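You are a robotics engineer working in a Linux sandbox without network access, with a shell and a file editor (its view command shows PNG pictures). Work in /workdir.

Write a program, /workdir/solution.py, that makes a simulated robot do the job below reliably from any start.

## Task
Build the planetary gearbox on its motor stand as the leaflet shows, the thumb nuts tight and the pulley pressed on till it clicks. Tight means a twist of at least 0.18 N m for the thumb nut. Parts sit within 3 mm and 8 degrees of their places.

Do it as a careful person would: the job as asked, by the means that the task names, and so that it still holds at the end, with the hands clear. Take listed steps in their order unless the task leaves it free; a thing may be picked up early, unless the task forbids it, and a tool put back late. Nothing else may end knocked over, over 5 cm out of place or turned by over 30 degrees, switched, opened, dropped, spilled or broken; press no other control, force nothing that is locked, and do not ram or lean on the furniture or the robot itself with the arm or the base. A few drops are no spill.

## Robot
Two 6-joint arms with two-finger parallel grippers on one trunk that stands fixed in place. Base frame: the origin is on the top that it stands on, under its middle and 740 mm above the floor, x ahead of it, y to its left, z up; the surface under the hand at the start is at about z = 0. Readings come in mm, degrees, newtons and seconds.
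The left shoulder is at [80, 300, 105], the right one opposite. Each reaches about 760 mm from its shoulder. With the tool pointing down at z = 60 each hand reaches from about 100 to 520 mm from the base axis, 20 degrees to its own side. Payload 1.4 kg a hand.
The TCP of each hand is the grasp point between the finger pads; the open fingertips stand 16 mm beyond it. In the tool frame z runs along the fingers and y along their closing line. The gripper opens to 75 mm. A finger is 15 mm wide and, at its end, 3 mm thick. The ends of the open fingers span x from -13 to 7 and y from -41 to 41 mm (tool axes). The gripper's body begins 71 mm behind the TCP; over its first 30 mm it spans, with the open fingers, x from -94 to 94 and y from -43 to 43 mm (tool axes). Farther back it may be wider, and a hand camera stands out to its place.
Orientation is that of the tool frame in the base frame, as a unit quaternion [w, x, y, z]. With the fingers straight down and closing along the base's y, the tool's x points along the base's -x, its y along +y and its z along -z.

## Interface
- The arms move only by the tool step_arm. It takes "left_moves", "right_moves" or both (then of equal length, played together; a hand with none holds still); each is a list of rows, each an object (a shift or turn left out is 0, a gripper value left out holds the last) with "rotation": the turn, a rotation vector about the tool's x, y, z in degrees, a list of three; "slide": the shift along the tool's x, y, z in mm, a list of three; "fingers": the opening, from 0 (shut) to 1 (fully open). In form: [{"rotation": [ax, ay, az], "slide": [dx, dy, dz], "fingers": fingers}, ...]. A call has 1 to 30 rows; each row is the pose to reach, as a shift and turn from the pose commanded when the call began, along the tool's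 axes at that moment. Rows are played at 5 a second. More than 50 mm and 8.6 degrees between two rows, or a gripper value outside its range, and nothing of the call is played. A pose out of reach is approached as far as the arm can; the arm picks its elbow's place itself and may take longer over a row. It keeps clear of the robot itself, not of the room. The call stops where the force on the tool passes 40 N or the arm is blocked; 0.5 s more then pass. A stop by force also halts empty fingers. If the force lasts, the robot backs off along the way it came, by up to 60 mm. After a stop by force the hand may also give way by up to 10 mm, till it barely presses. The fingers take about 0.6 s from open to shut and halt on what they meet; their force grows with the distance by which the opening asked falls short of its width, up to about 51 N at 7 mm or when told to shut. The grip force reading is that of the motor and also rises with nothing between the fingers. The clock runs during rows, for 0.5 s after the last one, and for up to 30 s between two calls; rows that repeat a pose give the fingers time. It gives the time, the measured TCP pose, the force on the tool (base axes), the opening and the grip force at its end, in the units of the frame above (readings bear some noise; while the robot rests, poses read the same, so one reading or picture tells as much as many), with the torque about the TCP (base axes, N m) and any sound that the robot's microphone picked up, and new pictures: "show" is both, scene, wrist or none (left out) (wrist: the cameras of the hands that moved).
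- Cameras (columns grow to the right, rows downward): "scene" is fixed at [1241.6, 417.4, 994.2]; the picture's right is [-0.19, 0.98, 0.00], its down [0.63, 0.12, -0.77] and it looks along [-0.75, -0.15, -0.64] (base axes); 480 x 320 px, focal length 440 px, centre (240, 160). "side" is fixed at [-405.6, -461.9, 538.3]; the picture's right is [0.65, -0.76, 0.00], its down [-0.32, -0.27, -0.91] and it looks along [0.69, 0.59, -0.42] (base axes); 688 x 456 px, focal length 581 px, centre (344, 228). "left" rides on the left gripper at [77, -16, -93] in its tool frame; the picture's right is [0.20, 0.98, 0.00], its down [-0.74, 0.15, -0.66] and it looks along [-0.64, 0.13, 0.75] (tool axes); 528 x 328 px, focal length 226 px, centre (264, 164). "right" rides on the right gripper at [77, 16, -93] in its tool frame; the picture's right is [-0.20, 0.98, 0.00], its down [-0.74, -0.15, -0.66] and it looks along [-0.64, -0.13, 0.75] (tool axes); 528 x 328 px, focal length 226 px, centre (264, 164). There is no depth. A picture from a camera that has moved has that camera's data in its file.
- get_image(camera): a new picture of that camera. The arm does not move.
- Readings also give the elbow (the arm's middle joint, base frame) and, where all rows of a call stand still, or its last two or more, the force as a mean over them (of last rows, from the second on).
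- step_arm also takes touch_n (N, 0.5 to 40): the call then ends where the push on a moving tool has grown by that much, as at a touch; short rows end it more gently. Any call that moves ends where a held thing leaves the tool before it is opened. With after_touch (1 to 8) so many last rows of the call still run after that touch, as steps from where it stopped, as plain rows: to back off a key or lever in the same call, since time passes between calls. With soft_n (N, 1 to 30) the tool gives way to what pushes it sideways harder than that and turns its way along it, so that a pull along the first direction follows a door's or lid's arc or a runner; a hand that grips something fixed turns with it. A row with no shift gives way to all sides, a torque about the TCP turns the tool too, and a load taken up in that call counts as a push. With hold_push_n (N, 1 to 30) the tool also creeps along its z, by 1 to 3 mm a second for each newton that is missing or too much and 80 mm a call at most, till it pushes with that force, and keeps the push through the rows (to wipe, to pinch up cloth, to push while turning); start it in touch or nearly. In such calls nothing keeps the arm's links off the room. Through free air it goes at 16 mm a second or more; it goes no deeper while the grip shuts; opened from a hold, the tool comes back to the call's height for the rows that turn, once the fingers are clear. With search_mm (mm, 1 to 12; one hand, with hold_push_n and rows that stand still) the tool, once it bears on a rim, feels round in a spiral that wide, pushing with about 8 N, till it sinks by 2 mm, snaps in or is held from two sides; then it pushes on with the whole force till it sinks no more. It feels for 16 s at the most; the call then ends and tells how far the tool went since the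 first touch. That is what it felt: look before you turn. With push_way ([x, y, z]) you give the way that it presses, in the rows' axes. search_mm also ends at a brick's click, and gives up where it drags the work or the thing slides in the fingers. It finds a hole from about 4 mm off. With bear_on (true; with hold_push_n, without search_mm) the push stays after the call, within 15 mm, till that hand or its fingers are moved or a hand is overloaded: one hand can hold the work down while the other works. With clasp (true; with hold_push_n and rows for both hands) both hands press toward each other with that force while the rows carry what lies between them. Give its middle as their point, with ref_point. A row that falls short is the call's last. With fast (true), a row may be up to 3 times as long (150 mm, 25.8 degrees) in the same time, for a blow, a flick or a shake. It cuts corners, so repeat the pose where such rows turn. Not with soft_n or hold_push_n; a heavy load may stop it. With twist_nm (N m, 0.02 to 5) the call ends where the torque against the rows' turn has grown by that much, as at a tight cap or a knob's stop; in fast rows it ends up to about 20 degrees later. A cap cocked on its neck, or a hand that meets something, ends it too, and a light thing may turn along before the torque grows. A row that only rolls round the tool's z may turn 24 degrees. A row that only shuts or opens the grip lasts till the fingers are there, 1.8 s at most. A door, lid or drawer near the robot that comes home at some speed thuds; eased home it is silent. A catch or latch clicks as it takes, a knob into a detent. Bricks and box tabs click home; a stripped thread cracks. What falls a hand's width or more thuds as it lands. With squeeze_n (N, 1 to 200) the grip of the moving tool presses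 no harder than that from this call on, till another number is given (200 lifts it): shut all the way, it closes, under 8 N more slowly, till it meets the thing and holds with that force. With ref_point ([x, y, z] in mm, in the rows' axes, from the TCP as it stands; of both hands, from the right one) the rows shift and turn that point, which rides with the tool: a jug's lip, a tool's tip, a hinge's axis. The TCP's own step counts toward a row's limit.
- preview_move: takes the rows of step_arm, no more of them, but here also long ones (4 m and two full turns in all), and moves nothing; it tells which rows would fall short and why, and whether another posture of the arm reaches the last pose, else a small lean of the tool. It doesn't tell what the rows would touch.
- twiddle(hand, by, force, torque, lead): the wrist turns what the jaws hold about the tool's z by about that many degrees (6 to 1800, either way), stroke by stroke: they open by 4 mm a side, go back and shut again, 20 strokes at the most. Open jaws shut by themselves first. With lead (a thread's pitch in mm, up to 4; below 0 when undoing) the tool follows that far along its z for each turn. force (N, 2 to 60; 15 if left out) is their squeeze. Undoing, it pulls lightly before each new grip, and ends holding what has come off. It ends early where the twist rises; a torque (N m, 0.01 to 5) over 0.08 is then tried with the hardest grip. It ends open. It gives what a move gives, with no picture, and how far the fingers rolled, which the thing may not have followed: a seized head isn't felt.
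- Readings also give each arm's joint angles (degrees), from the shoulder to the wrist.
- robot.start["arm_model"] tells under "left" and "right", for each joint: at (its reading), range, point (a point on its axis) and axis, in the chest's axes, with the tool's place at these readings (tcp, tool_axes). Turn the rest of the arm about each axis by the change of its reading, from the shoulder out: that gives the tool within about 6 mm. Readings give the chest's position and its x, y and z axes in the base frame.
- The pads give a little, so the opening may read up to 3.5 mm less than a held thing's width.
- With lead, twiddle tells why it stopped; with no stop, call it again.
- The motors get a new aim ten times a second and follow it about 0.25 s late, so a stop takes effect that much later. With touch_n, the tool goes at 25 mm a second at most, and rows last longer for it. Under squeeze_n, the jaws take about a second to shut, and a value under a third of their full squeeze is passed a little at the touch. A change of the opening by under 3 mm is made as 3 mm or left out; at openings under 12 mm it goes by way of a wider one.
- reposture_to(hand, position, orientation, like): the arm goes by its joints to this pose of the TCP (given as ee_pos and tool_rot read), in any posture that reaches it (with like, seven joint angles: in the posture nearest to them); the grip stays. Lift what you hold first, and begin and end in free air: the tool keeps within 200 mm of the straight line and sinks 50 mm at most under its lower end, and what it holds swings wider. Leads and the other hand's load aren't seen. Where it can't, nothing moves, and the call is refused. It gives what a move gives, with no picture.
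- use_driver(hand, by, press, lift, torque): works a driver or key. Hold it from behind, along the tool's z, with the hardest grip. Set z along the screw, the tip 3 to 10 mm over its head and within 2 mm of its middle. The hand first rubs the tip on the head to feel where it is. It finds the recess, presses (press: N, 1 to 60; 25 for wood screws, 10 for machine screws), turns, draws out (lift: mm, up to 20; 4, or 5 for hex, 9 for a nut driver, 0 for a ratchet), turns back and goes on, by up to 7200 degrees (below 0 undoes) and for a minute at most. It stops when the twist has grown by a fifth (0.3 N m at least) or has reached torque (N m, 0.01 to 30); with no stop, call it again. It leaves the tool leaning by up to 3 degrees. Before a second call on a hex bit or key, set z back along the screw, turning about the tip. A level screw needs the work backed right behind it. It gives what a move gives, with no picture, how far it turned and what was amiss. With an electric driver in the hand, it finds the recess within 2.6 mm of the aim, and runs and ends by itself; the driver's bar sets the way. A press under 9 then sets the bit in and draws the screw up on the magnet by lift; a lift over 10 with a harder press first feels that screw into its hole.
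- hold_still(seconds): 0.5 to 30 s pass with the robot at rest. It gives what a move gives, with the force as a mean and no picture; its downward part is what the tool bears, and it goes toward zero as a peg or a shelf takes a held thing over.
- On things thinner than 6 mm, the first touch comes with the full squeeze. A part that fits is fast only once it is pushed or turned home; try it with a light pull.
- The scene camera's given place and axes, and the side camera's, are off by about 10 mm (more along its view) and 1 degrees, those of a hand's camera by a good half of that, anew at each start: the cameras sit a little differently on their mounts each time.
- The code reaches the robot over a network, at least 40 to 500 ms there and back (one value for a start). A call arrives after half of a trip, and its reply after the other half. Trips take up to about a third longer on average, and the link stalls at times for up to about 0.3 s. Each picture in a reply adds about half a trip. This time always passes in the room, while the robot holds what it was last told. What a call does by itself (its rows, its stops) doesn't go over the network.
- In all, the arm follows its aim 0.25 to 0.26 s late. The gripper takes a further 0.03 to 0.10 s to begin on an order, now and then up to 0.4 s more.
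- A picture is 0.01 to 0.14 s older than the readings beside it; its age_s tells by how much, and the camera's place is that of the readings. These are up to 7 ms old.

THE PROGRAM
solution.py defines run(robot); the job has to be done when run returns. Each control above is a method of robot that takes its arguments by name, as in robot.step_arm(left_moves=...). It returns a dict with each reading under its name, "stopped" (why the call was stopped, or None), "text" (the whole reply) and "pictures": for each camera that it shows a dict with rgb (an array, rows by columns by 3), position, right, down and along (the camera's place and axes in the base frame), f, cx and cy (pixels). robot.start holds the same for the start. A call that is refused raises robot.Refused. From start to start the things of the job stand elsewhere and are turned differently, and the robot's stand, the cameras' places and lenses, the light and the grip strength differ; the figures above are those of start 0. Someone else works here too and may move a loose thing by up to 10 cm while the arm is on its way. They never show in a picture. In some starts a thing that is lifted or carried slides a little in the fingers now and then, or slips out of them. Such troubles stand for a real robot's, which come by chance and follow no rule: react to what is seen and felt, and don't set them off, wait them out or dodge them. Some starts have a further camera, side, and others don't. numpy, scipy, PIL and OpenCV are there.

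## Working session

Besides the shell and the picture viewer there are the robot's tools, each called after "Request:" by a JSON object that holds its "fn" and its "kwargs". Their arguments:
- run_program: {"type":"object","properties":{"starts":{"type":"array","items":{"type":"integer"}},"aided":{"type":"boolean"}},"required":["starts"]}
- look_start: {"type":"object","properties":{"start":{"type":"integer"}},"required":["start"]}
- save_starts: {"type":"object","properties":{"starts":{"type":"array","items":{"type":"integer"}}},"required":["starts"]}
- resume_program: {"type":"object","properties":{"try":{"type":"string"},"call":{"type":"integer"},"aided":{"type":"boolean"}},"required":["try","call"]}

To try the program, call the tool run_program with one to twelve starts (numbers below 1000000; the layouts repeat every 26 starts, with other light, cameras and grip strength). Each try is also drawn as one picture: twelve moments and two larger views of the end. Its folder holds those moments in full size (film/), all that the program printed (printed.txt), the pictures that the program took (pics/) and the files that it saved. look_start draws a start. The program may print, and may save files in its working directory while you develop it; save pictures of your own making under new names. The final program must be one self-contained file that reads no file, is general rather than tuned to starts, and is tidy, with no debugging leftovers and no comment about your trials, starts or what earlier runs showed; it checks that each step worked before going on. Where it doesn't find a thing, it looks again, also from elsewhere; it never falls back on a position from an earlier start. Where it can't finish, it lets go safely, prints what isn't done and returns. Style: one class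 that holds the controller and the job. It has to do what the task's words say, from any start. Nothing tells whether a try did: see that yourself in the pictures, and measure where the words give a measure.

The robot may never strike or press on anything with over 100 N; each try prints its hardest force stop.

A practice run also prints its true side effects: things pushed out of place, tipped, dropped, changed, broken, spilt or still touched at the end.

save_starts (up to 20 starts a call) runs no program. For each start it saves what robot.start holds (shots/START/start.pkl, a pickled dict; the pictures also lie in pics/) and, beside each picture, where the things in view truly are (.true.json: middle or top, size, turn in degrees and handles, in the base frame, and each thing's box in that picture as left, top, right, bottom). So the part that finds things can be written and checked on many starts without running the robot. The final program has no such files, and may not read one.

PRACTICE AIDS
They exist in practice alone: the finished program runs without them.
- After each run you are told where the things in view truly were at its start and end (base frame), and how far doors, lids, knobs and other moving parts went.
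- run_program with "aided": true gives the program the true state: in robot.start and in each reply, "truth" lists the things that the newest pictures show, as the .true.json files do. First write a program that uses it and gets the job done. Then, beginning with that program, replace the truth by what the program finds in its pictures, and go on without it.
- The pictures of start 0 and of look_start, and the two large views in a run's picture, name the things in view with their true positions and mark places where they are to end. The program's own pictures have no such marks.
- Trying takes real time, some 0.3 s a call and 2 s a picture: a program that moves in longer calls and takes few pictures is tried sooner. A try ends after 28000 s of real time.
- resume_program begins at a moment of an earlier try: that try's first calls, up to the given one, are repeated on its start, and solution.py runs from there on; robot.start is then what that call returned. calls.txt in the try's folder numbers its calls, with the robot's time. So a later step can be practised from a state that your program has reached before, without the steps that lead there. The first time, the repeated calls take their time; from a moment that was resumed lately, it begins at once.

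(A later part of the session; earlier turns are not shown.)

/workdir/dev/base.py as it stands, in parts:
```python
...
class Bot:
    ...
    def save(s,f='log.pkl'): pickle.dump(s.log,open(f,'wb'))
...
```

```bash
cd /workdir && mkdir -p view && python3 - <<'E'
from PIL import Image, ImageDraw
import glob, numpy as np, cv2
ds=sorted(glob.glob('runs/052_start*'))
sheet=Image.new('RGB',(4*400,3*400)); whole=Image.new('RGB',(4*400,3*250))
for i,d in enumerate(ds):
    f=sorted(glob.glob(d+'/film/*'))[-1]
    im=Image.open(f).convert('RGB'); a=np.array(im).astype(int)
    m=((a[...,2]>a[...,0]+45)&(a[...,2]>a[...,1]+25)).astype(np.uint8); m[:130]=0; m[:,:120]=0; m[:,560:]=0
    n,l,s,c=cv2.connectedComponentsWithStats(m)
    k=1+np.argmax(s[1:,4]); x,y=c[k]
    t=im.crop((int(x-55),int(y-70),int(x+55),int(y+40))).resize((400,400),Image.LANCZOS)
    ImageDraw.Draw(t).text((5,5),d[-3:],fill='yellow')
    sheet.paste(t,(i%4*400,i//4*400))
    w=im.resize((400,250),Image.LANCZOS); ImageDraw.Draw(w).text((5,5),d[-3:],fill='yellow'); whole.paste(w,(i%4*400,i//4*250))
sheet.save('view/ends052_zoom.png'); whole.save('view/ends052_whole.png')
E
sed -n 1893,2022p solution.py
```

```text
    def push_home(self, seat):
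        """Presses a part on the output shaft down with a fingertip on either side of the shaft."""
        part, opening = seat.part, 22.
        self.anchor(part, seat.parent, yaw_of(seat.T) - yaw_of(part.T))
        grips = np.array([place(z=part.shape.height, yaw=turn) @ leant(tilt) @ place(-np.clip(tilt, -5, 5), 0, -TIP[2])
                          for turn in range(0, 360, 15) for tilt in TILTS])
        options = []
        for arm in self.arms:
            costs, qs = self.rate(arm, self.where(part) @ grips, (2, 20), opening, part)
            costs += (tilt_of(grips @ DOWN) / 12) ** 2 + np.abs(qs - arm.q).max(1) / 100
            options.append((costs.min(), arm, grips[costs.argmin()], qs[costs.argmin()]))
        cost, arm, grip, q = min(options, key=lambda option: option[0])
        if not np.isfinite(cost):
            raise RuntimeError('the %s cannot be pressed home' % part.kind)
        for lift in 20, 4:
            self.go(arm, place(z=lift) @ self.where(part) @ grip, q, opening)
            self.look(arm)
        seat.clicked = self.press(arm, self.where(seat.parent) @ seat.T @ grip)
        height = gap(self.where(seat.parent) @ seat.T @ grip, self.where(arm))[2]
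        self.raise_by(arm, 26)
        part.T = seat.T @ place(z=max(-height, 0))
        self.reset(part, spread(0.4, 0.4, 2, 0.7, 0.7, 0.01))
        self.look(arm)

    # -- screwing a nut down

    def plan_strokes(self, seat):
        """The longest clockwise stroke round a nut on its stud for each arm and lean, the handiest last."""
        hold, axis, plans = self.shapes['nut'].holds[0], self.where(seat.parent) @ seat.T, []
        for arm, tilt in itertools.product(self.arms, np.unique(hold.tilt)):
            grips = place(z=1, yaw=-5. * np.arange(72)) @ hold.T[hold.tilt == tilt][0]
            costs, qs = self.rate(arm, axis @ grips, (0, seat.release), hold.opening, seat.part)
            blocked = np.nonzero(np.tile(np.isinf(costs), 2))[0]
            i = np.diff(blocked).argmax()
            free = np.arange(blocked[i] + 2, blocked[i + 1] - 1) % 72
            if len(free) <= 12:
                continue
            if np.isfinite(self.rate(arm, axis @ grips[free[[len(free) // 2]]], (28,), hold.opening)[0]):
                span = 5. * (len(free) - 1)
                plans.append(Record(arm=arm, seat=seat, grip=grips[free[0]], span=span, angle=span / 2, qs=qs[free],
                                    tilt=tilt, opening=hold.opening, drift=np.zeros((2, 3))))
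        return sorted(plans, key=lambda plan: plan.span - 2 * abs(plan.tilt - 10) + 20 * (plan.arm is self.active))

    def round_nut(self, plan, angles):
        """The tool's poses at the nut, so many degrees into the stroke."""
        seat = plan.seat
        return self.where(seat.parent) @ seat.T @ place(z=seat.release, yaw=-angles) @ plan.grip

    def stroke(self, plan, end):
        """Joint angles for a quick turn round the nut that make up for friction and for what earlier ones missed by."""
        start, plan.angle = plan.angle, end
        count = int(abs(end - start) / 24) + 2
        angles = start + (end - start) * np.clip((np.arange(1, count + 1) - 0.5) / (count - 1), 0, 1)
        drift = np.c_[1 - angles / plan.span, angles / plan.span] @ plan.drift
        path = self.joints(plan.arm, place(*-drift.T) @ self.round_nut(plan, angles),
                           plan.qs[np.round(angles / 5).astype(int)])[0]
        return path + FRICTION * np.tanh(np.gradient(path, axis=0) / 0.15)

    def check_stroke(self, plan):
        """Looks at the nut from between the open fingers and notes how far the hand has drifted off it."""
        arm, nut, share = plan.arm, plan.seat.part, plan.angle / plan.span
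        self.look(arm)
        miss = ((self.where(arm) - self.round_nut(plan, plan.angle)) @ inv(plan.grip)[:, 3])[:3]
        if nut.misses > 3 or length(miss[:2]) > 6:
            raise RuntimeError('the nut is not seen between the fingers')
        plan.drift += np.outer((1 - share, share), np.clip(0.6 * miss, -3, 3))

    def spin(self, plan, degrees, squeeze):
        """Turns the open hand back, then the nut on by one quick stroke with a light grip."""
        arm, seat = plan.arm, plan.seat
        self.play(arm, self.stroke(plan, 0), plan.opening, fast=True)
        self.check_stroke(plan)
        path = self.stroke(plan, min(degrees, plan.span))
        path = np.vstack([self.aimed(arm), path, path[-1], path[-1]])
        openings = [self.shapes['nut'].holds[0].width - 2.5] * (len(path) - 1) + [plan.opening]
        ran = self.play(arm, path, openings, fast=True, squeeze_n=squeeze)
        seat.release = max(seat.release - PITCH * (plan.angle - 5) / 360, 0)
        seat.part.T = seat.T @ place(z=seat.release)
        self.reset(seat.part, spread(0.3, 0.3, 0.7, 0.3, 0.3, 0.01))
        self.loosen(self.stand, 0.7, 0.7, 0, 0, 0, 0.7)
        if not ran:
            raise RuntimeError('the stroke round the nut was stopped: %s' % self.reply['stopped'])
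        self.check_stroke(plan)

    def run_down(self, plan):
        """Spins the nut down; the last strokes grip so gently that they slip rather than drag the stand round."""
        while plan.seat.release > 0.2:
            self.spin(plan, 360 * (plan.seat.release - 0.1) / PITCH, FULL_SQUEEZE)
        for _ in range(1 + (plan.span < 150)):
            self.spin(plan, 150, 9)

    def tighten(self, plan):
        """Grips hard, leans on the nut so that the stand stays put, and turns it in steps; gives the twist felt."""
        arm = plan.arm
        self.play(arm, self.stroke(plan, plan.span / 2 - 27), plan.opening, fast=True)
        self.glide(arm, self.round_nut(plan, plan.angle), speed=12, calm=8)
        self.fingers(arm, 0, squeeze_n=FULL_SQUEEZE)
        axis, start = self.where(plan.seat.parent) @ plan.seat.T, self.where(arm)
        push = 16 * self.pushing(arm, axis[:3, 3])[0]
        path = self.joints(arm, axis @ place(yaw=-6. * np.arange(10)) @ inv(axis) @ start, arm.q)[0] + push
        frictions = np.abs(np.diff(path, axis=0)) / 6 @ (np.radians(FRICTION) * STIFFNESS / 1000)
        self.play(arm, np.array([arm.q + push / 2, path[0]]))
        twists = [0.]
        for q, friction in zip(path[1:], frictions):
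            ran = self.play(arm, q[None])
            twists.append(self.reply[arm.side + '_moment'][2] - friction)
            if not ran or np.mean(twists[-2:]) > 1.35 * TIGHT or (len(twists) > 5 and max(twists) < TIGHT / 3):
                break
        self.play(arm, np.array([(self.aimed(arm) + arm.q) / 2, arm.q, arm.q]), [0, 0, plan.opening])
        plan.angle -= yaw_of(self.where(arm) @ inv(start))
        self.loosen(self.stand, 1, 1, 0, 0, 0, 3)
        self.look(arm)
        return np.convolve(twists, (0.5, 0.5)).max()

    def screw(self, seat):
        """Runs the nut down its stud and tightens it."""
        plans = self.plan_strokes(seat)
        if not plans:
            raise RuntimeError('no hand has room to turn the nut')
        plan, arm = plans[-1], plans[-1].arm
        goal = self.round_nut(plan, plan.angle)
        self.go(arm, place(z=28 - seat.release) @ goal, plan.qs[len(plan.qs) // 2], plan.opening)
        self.look(arm)
        self.glide(arm, self.round_nut(plan, plan.angle))
        for _ in range(4):
            self.run_down(plan)
            if self.tighten(plan) > 1.1 * TIGHT:
                return self.raise_by(arm, 28)
        raise RuntimeError('the nut does not get tight')
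```

View /workdir/view/ends052_zoom.png

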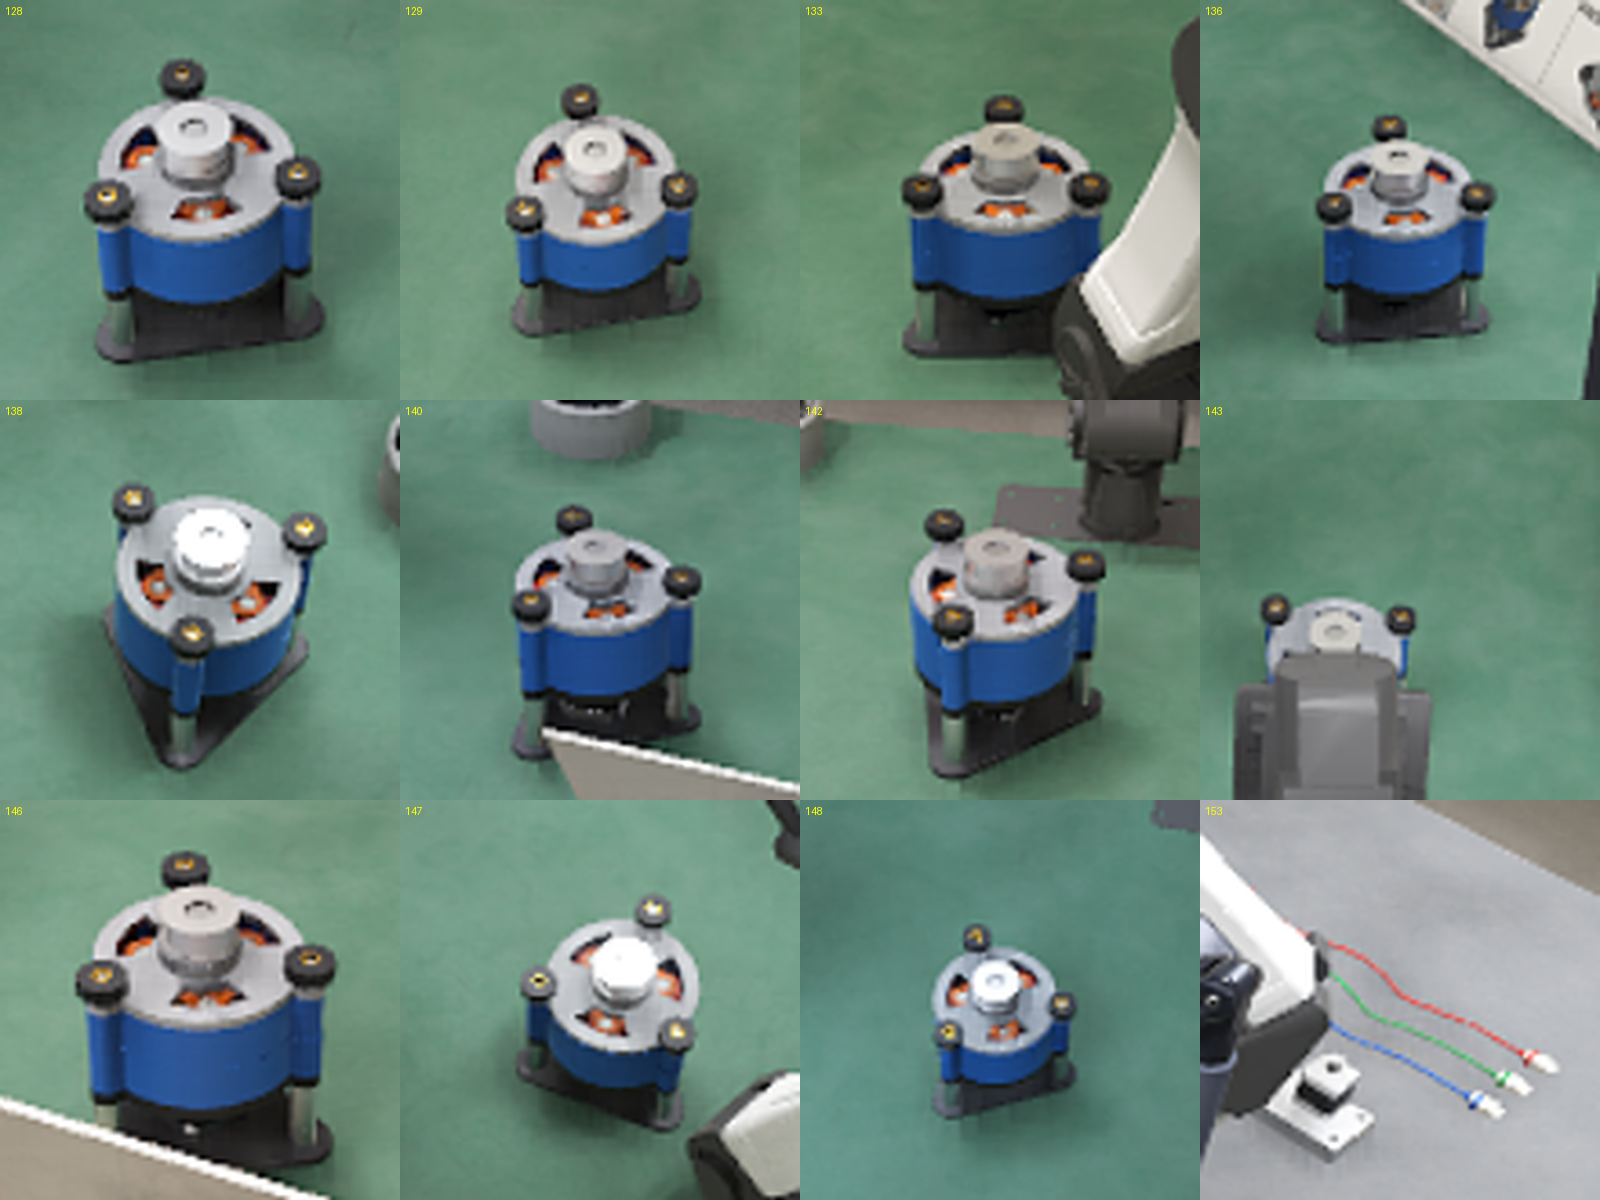

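View /workdir/view/ends052_whole.png

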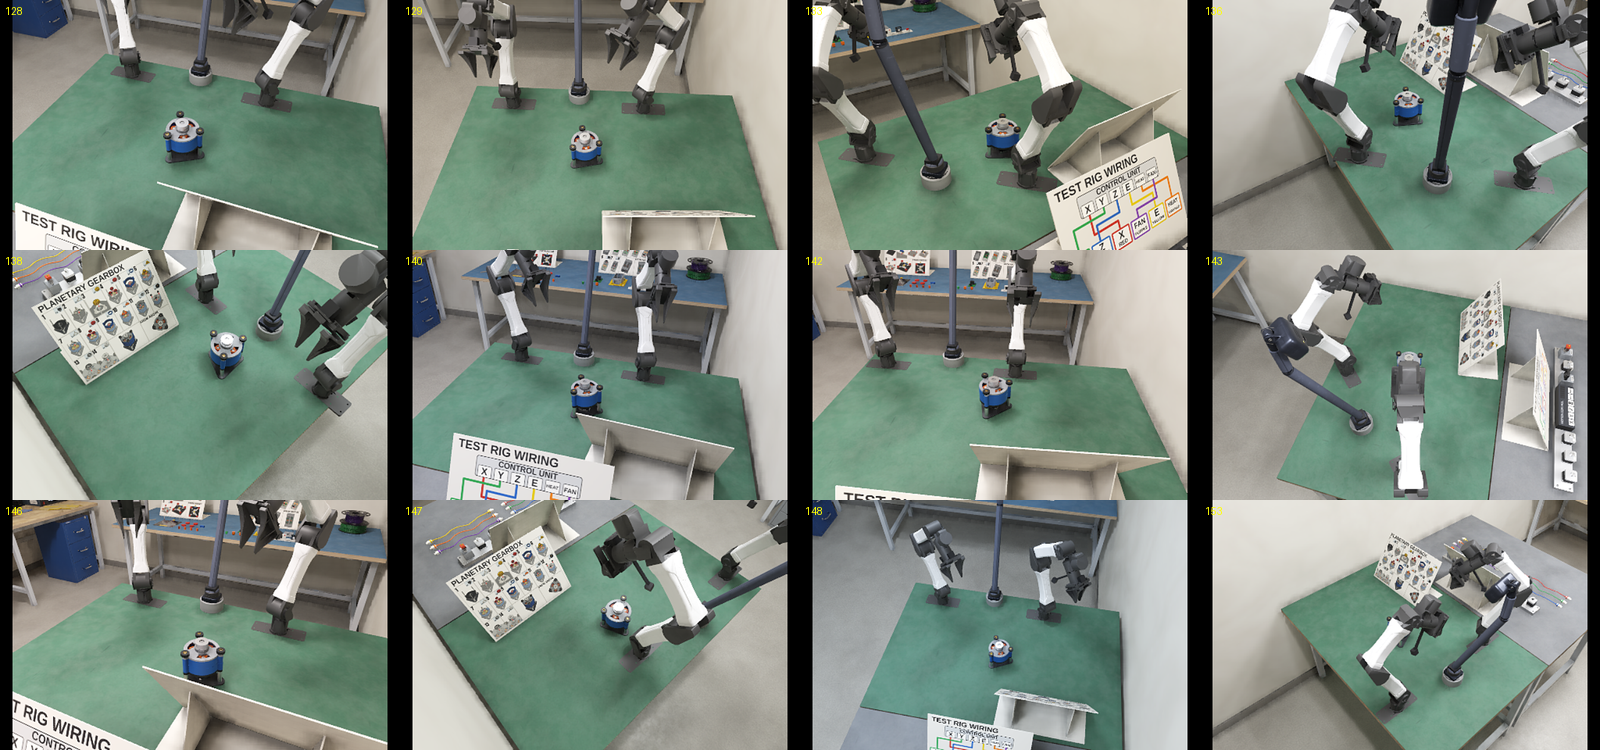

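```bash
cd /workdir && python3 - <<'E'
from PIL import Image, ImageDraw
import glob, os
sheet=Image.new('RGB',(3*528,4*328))
for r,d in enumerate(['runs/052_start143','runs/052_start153']):
    fs=sorted(glob.glob(d+'/pics/*.png'),key=lambda f:int(os.path.basename(f).split('_')[0]))
    print(d,[os.path.basename(f) for f in fs[-14:]])
    pick=[fs[-12],fs[-9],fs[-6],fs[-3],fs[-2],fs[-1]]
    for i,f in enumerate(pick):
        im=Image.open(f).convert('RGB').resize((528,328)); ImageDraw.Draw(im).text((5,5),d[-3:]+' '+os.path.basename(f),fill='yellow')
        sheet.paste(im,(i%3*528,(2*r+i//3)*328))
sheet.save('view/ends052_hidden.png')
E
sed -n 1801,1813p solution.py; sed -n 2059,2173p solution.py
```

```text
runs/052_start143 ['860_left.png', '862_left.png', '873_left.png', '877_right.png', '879_right.png', '882_right.png', '886_right.png', '888_right.png', '890_right.png', '892_right.png', '895_right.png', '897_right.png', '904_right.png', '908_right.png']
runs/052_start153 ['901_right.png', '904_right.png', '908_right.png', '912_left.png', '914_left.png', '927_left.png', '931_right.png', '933_right.png', '936_right.png', '940_right.png', '942_right.png', '944_right.png', '951_right.png', '955_right.png']
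    def press(self, arm, goal):
        """Pushes ever harder straight down towards a tool pose, and eases off; tells whether something clicked."""
        self.heard, clicked = '', False
        q = self.joints(arm, goal, arm.q)[0]
        self.play(arm, np.linspace(self.aimed(arm), q, int(length(gap(arm.command, goal)[:3]) / 4) + 2)[1:])
        for forces in (5, 10, 15, 19), *np.arange(19.5, 40.5, 0.5).reshape(-1, 6):
            ran = self.play(arm, q + np.outer(forces, self.pushing(arm, (self.where(arm) @ place(*PINCH))[:3, 3])[0]))
            clicked = 'click' in self.heard or 'snap' in self.heard
            if clicked or not ran or self.reply[arm.side + '_ft_force'][2] > 35:
                break
        self.play(arm, np.array([(self.aimed(arm) + arm.q) / 2, arm.q]))
        return clicked

    def make_seat(kind, parent, T, entry):
        """A part's place on another, with what the attempts at filling it have learnt."""
        release = RELEASE.get(kind, 0.)
        return Record(kind=kind, parent=parent, T=T, entry=entry, release=release,
                      lifts=(release * (kind != 'pulley'), entry + HOVER), detour=8., least=0.3,
                      failed_grips=[], spares=0, resets=0, part=None, near=None, placed=False, clicked=False)

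    def next_seat(self):
        kind, base, at, height, turn, entry = LEAFLET[len(self.built) - 1]
        parent = self.built[base]
        if kind in ('planet', 'carrier'):
            turn += wrap(yaw_of(self.stand.T) - yaw_of(self.where(parent)), self.shapes[kind].period)
        return self.make_seat(kind, parent, place(*at, height, turn), entry)

    def install(self, seat):
        """One attempt at a step of the leaflet, going on from where the last one ended."""
        holder = next((arm for arm in self.arms if arm.load), None)
        if seat.kind == 'nut' and not holder:
            self.make_room(seat)
        if not seat.placed:
            self.insert(holder or self.fetch(seat), seat)
        if seat.kind == 'nut' and self.misfit(seat.part, seat)[2] < seat.release + SEATED + 1:
            self.screw(seat)
        elif seat.kind == 'bearing' and self.misfit(seat.part, seat)[2] > 1.2:
            self.push_home(seat)
        elif seat.kind == 'pulley' and not seat.clicked:
            self.push_home(seat)
            if not seat.clicked:
                raise RuntimeError('the pulley has not clicked')
        miss = self.misfit(seat.part, seat)
        if length(miss[:2]) > 4 or not -4 < miss[2] < SEATED or length(miss[3:5]) > 0.08:
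            seat.placed = seat.clicked or (seat.kind in RELEASE and length(miss[:2]) < 4 and miss[2] < seat.entry - 3)
            raise RuntimeError('the %s does not sit in its place' % seat.kind)
        self.assume(seat.parent, seat.part, seat.T, 0.2, 0.2, 0.6, 0.2, 0.2, 90)
        self.built.append(seat.part)

    def trace_fall(self, arm, seat):
        """Looks whether a part that slipped out fell onto its seat; else it will be looked for under the hand."""
        part, arm.load = arm.load, None
        seat.near = self.where(part)[:3, 3]
        over_seat = length(self.misfit(part, seat)[:2]) < 12
        part.T, part.parent, part.slack = seat.T @ place(z=seat.release), seat.parent, IN_SEAT
        self.fingers(arm, min(arm.grip_width + 8, FULL_OPENING))
        self.get_clear(arm)
        for lift in (seat.release, seat.entry) * int(over_seat):
            part.T = seat.T @ place(z=lift)
            self.reset(part, spread(1, 1, 2.5, 2, 2, 4))
            if part in self.look(arm) and part.score > 0.42:
                seat.placed = self.misfit(part, seat)[2] < seat.release + SEATED
                return
        self.forget(part)
        self.expect_tipped(part.kind)
        seat.spares = len(self.loose(part.kind))

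    def recover(self, seat, regrip):
        """Gets the hands clear of whatever they met and takes stock; regrip puts a held part down."""
        for arm in self.arms:
            if self.slipped(arm):
                self.trace_fall(arm, seat)
        arm = self.active
        if not arm.load:
            self.fingers(arm, min(arm.width + 12, FULL_OPENING))
        self.get_clear(arm)
        self.look(arm)
        for arm in self.arms:
            if arm.load and regrip:
                self.set_aside(arm, seat)

    def attempt(self, name, action):
        try:
            action()
            return True
        except self.troubles as trouble:
            print('%s: %s.' % (name, trouble))
            return False

    def persist(self, name, action, attempts):
        """Does an action, recovering and trying anew while it fails; tells whether it was done."""
        for count in range(attempts):
            if self.attempt(name, action):
                return True
            self.attempt(name, lambda: self.recover(self.seat, regrip=count % 2 == 1))
        return False

    def next_step(self):
        """Does the leaflet's next step; tells whether it worked."""
        self.seat, self.sought = self.next_seat(), list(self.shapes.values())
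        if self.seat.kind == 'sun':
            self.heading = yaw_of(self.stand.T)
        if self.seat.kind == 'bearing':
            self.persist('Squaring the stand', self.square_up, 2)
        return self.persist('Step %d (%s)' % (len(self.built), self.seat.kind), lambda: self.install(self.seat), 10)

    def withdraw(self):
        """Leaves both hands empty and reared up."""
        for arm in self.arms:
            if arm.load:
                self.set_aside(arm, self.seat)
        for arm in self.arms:
            self.travel(arm, np.r_[arm.q[0], REARED])

    def run(self):
        try:
            going = self.attempt('Setting out', self.wake) and self.persist('Finding the parts', self.survey, 3)
            while going and len(self.built) <= len(LEAFLET):
                going = self.next_step()
        except LookupError as loss:
            print('Giving up: %s.' % loss)
        if not self.persist('Drawing back', self.withdraw, 3):
            print('Not done: the hands are not drawn back.')
        missing = [step[0] for step in LEAFLET[max(len(self.built) - 1, 0):]]
        print('Not done: %s.' % ', '.join(missing) if missing else 'The gearbox is built.')

def run(robot):
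    Job(robot).run()
```

View /workdir/view/ends052_hidden.png

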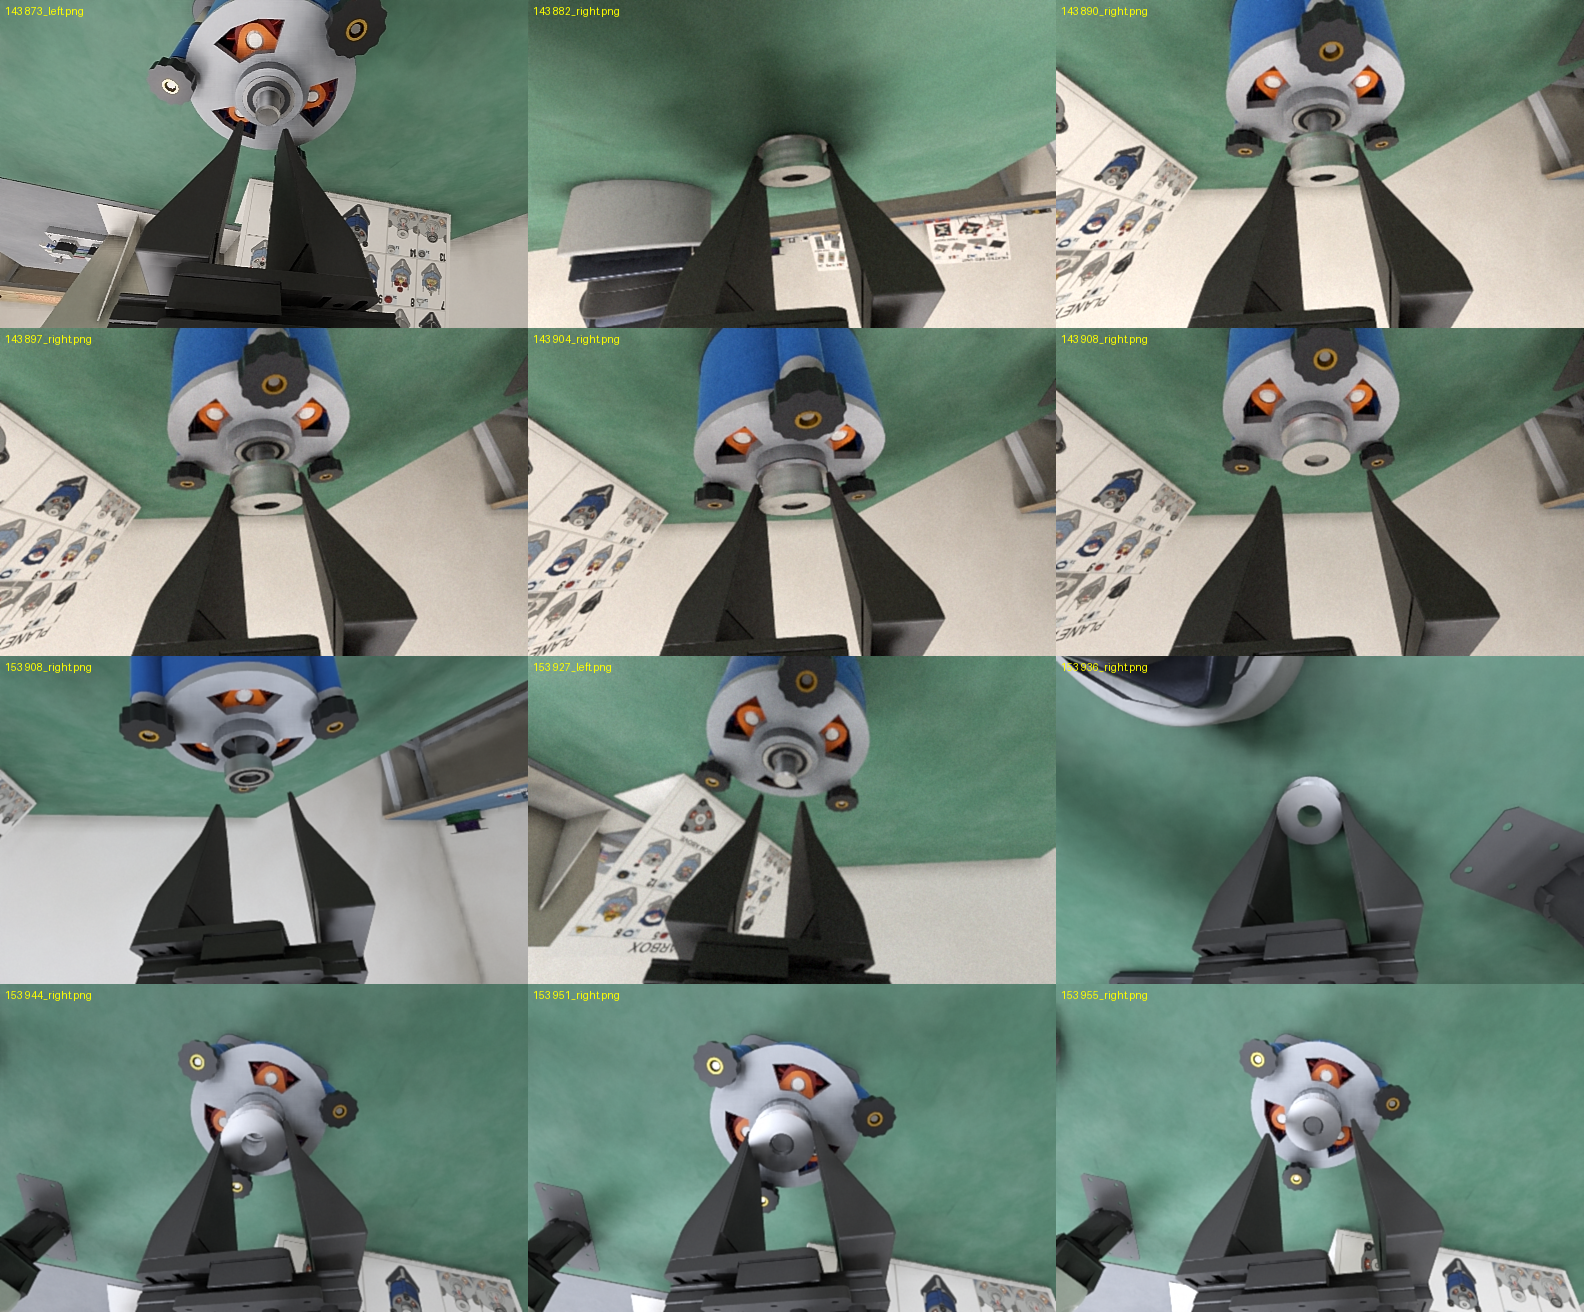

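```bash
cd /workdir && md5sum solution.py runs/052_start*/solution.py | awk '{print $1}' | sort | uniq -c; grep -nE "open\(|imread|imwrite|np\.load|np\.save|pickle|truth" solution.py; grep -nE "^(import|from) " solution.py; python3 -c "import ast;ast.parse(open('solution.py').read());print('parses')"
```

```text
     13 131c75e06d039e207e77ba80ff05d10b
7:import functools
8:import itertools
9:from types import SimpleNamespace as Record
11:import cv2
12:import numpy as np
13:from scipy.sparse.csgraph import dijkstra
14:from scipy.spatial import cKDTree
15:from scipy.spatial.transform import Rotation
parses
```

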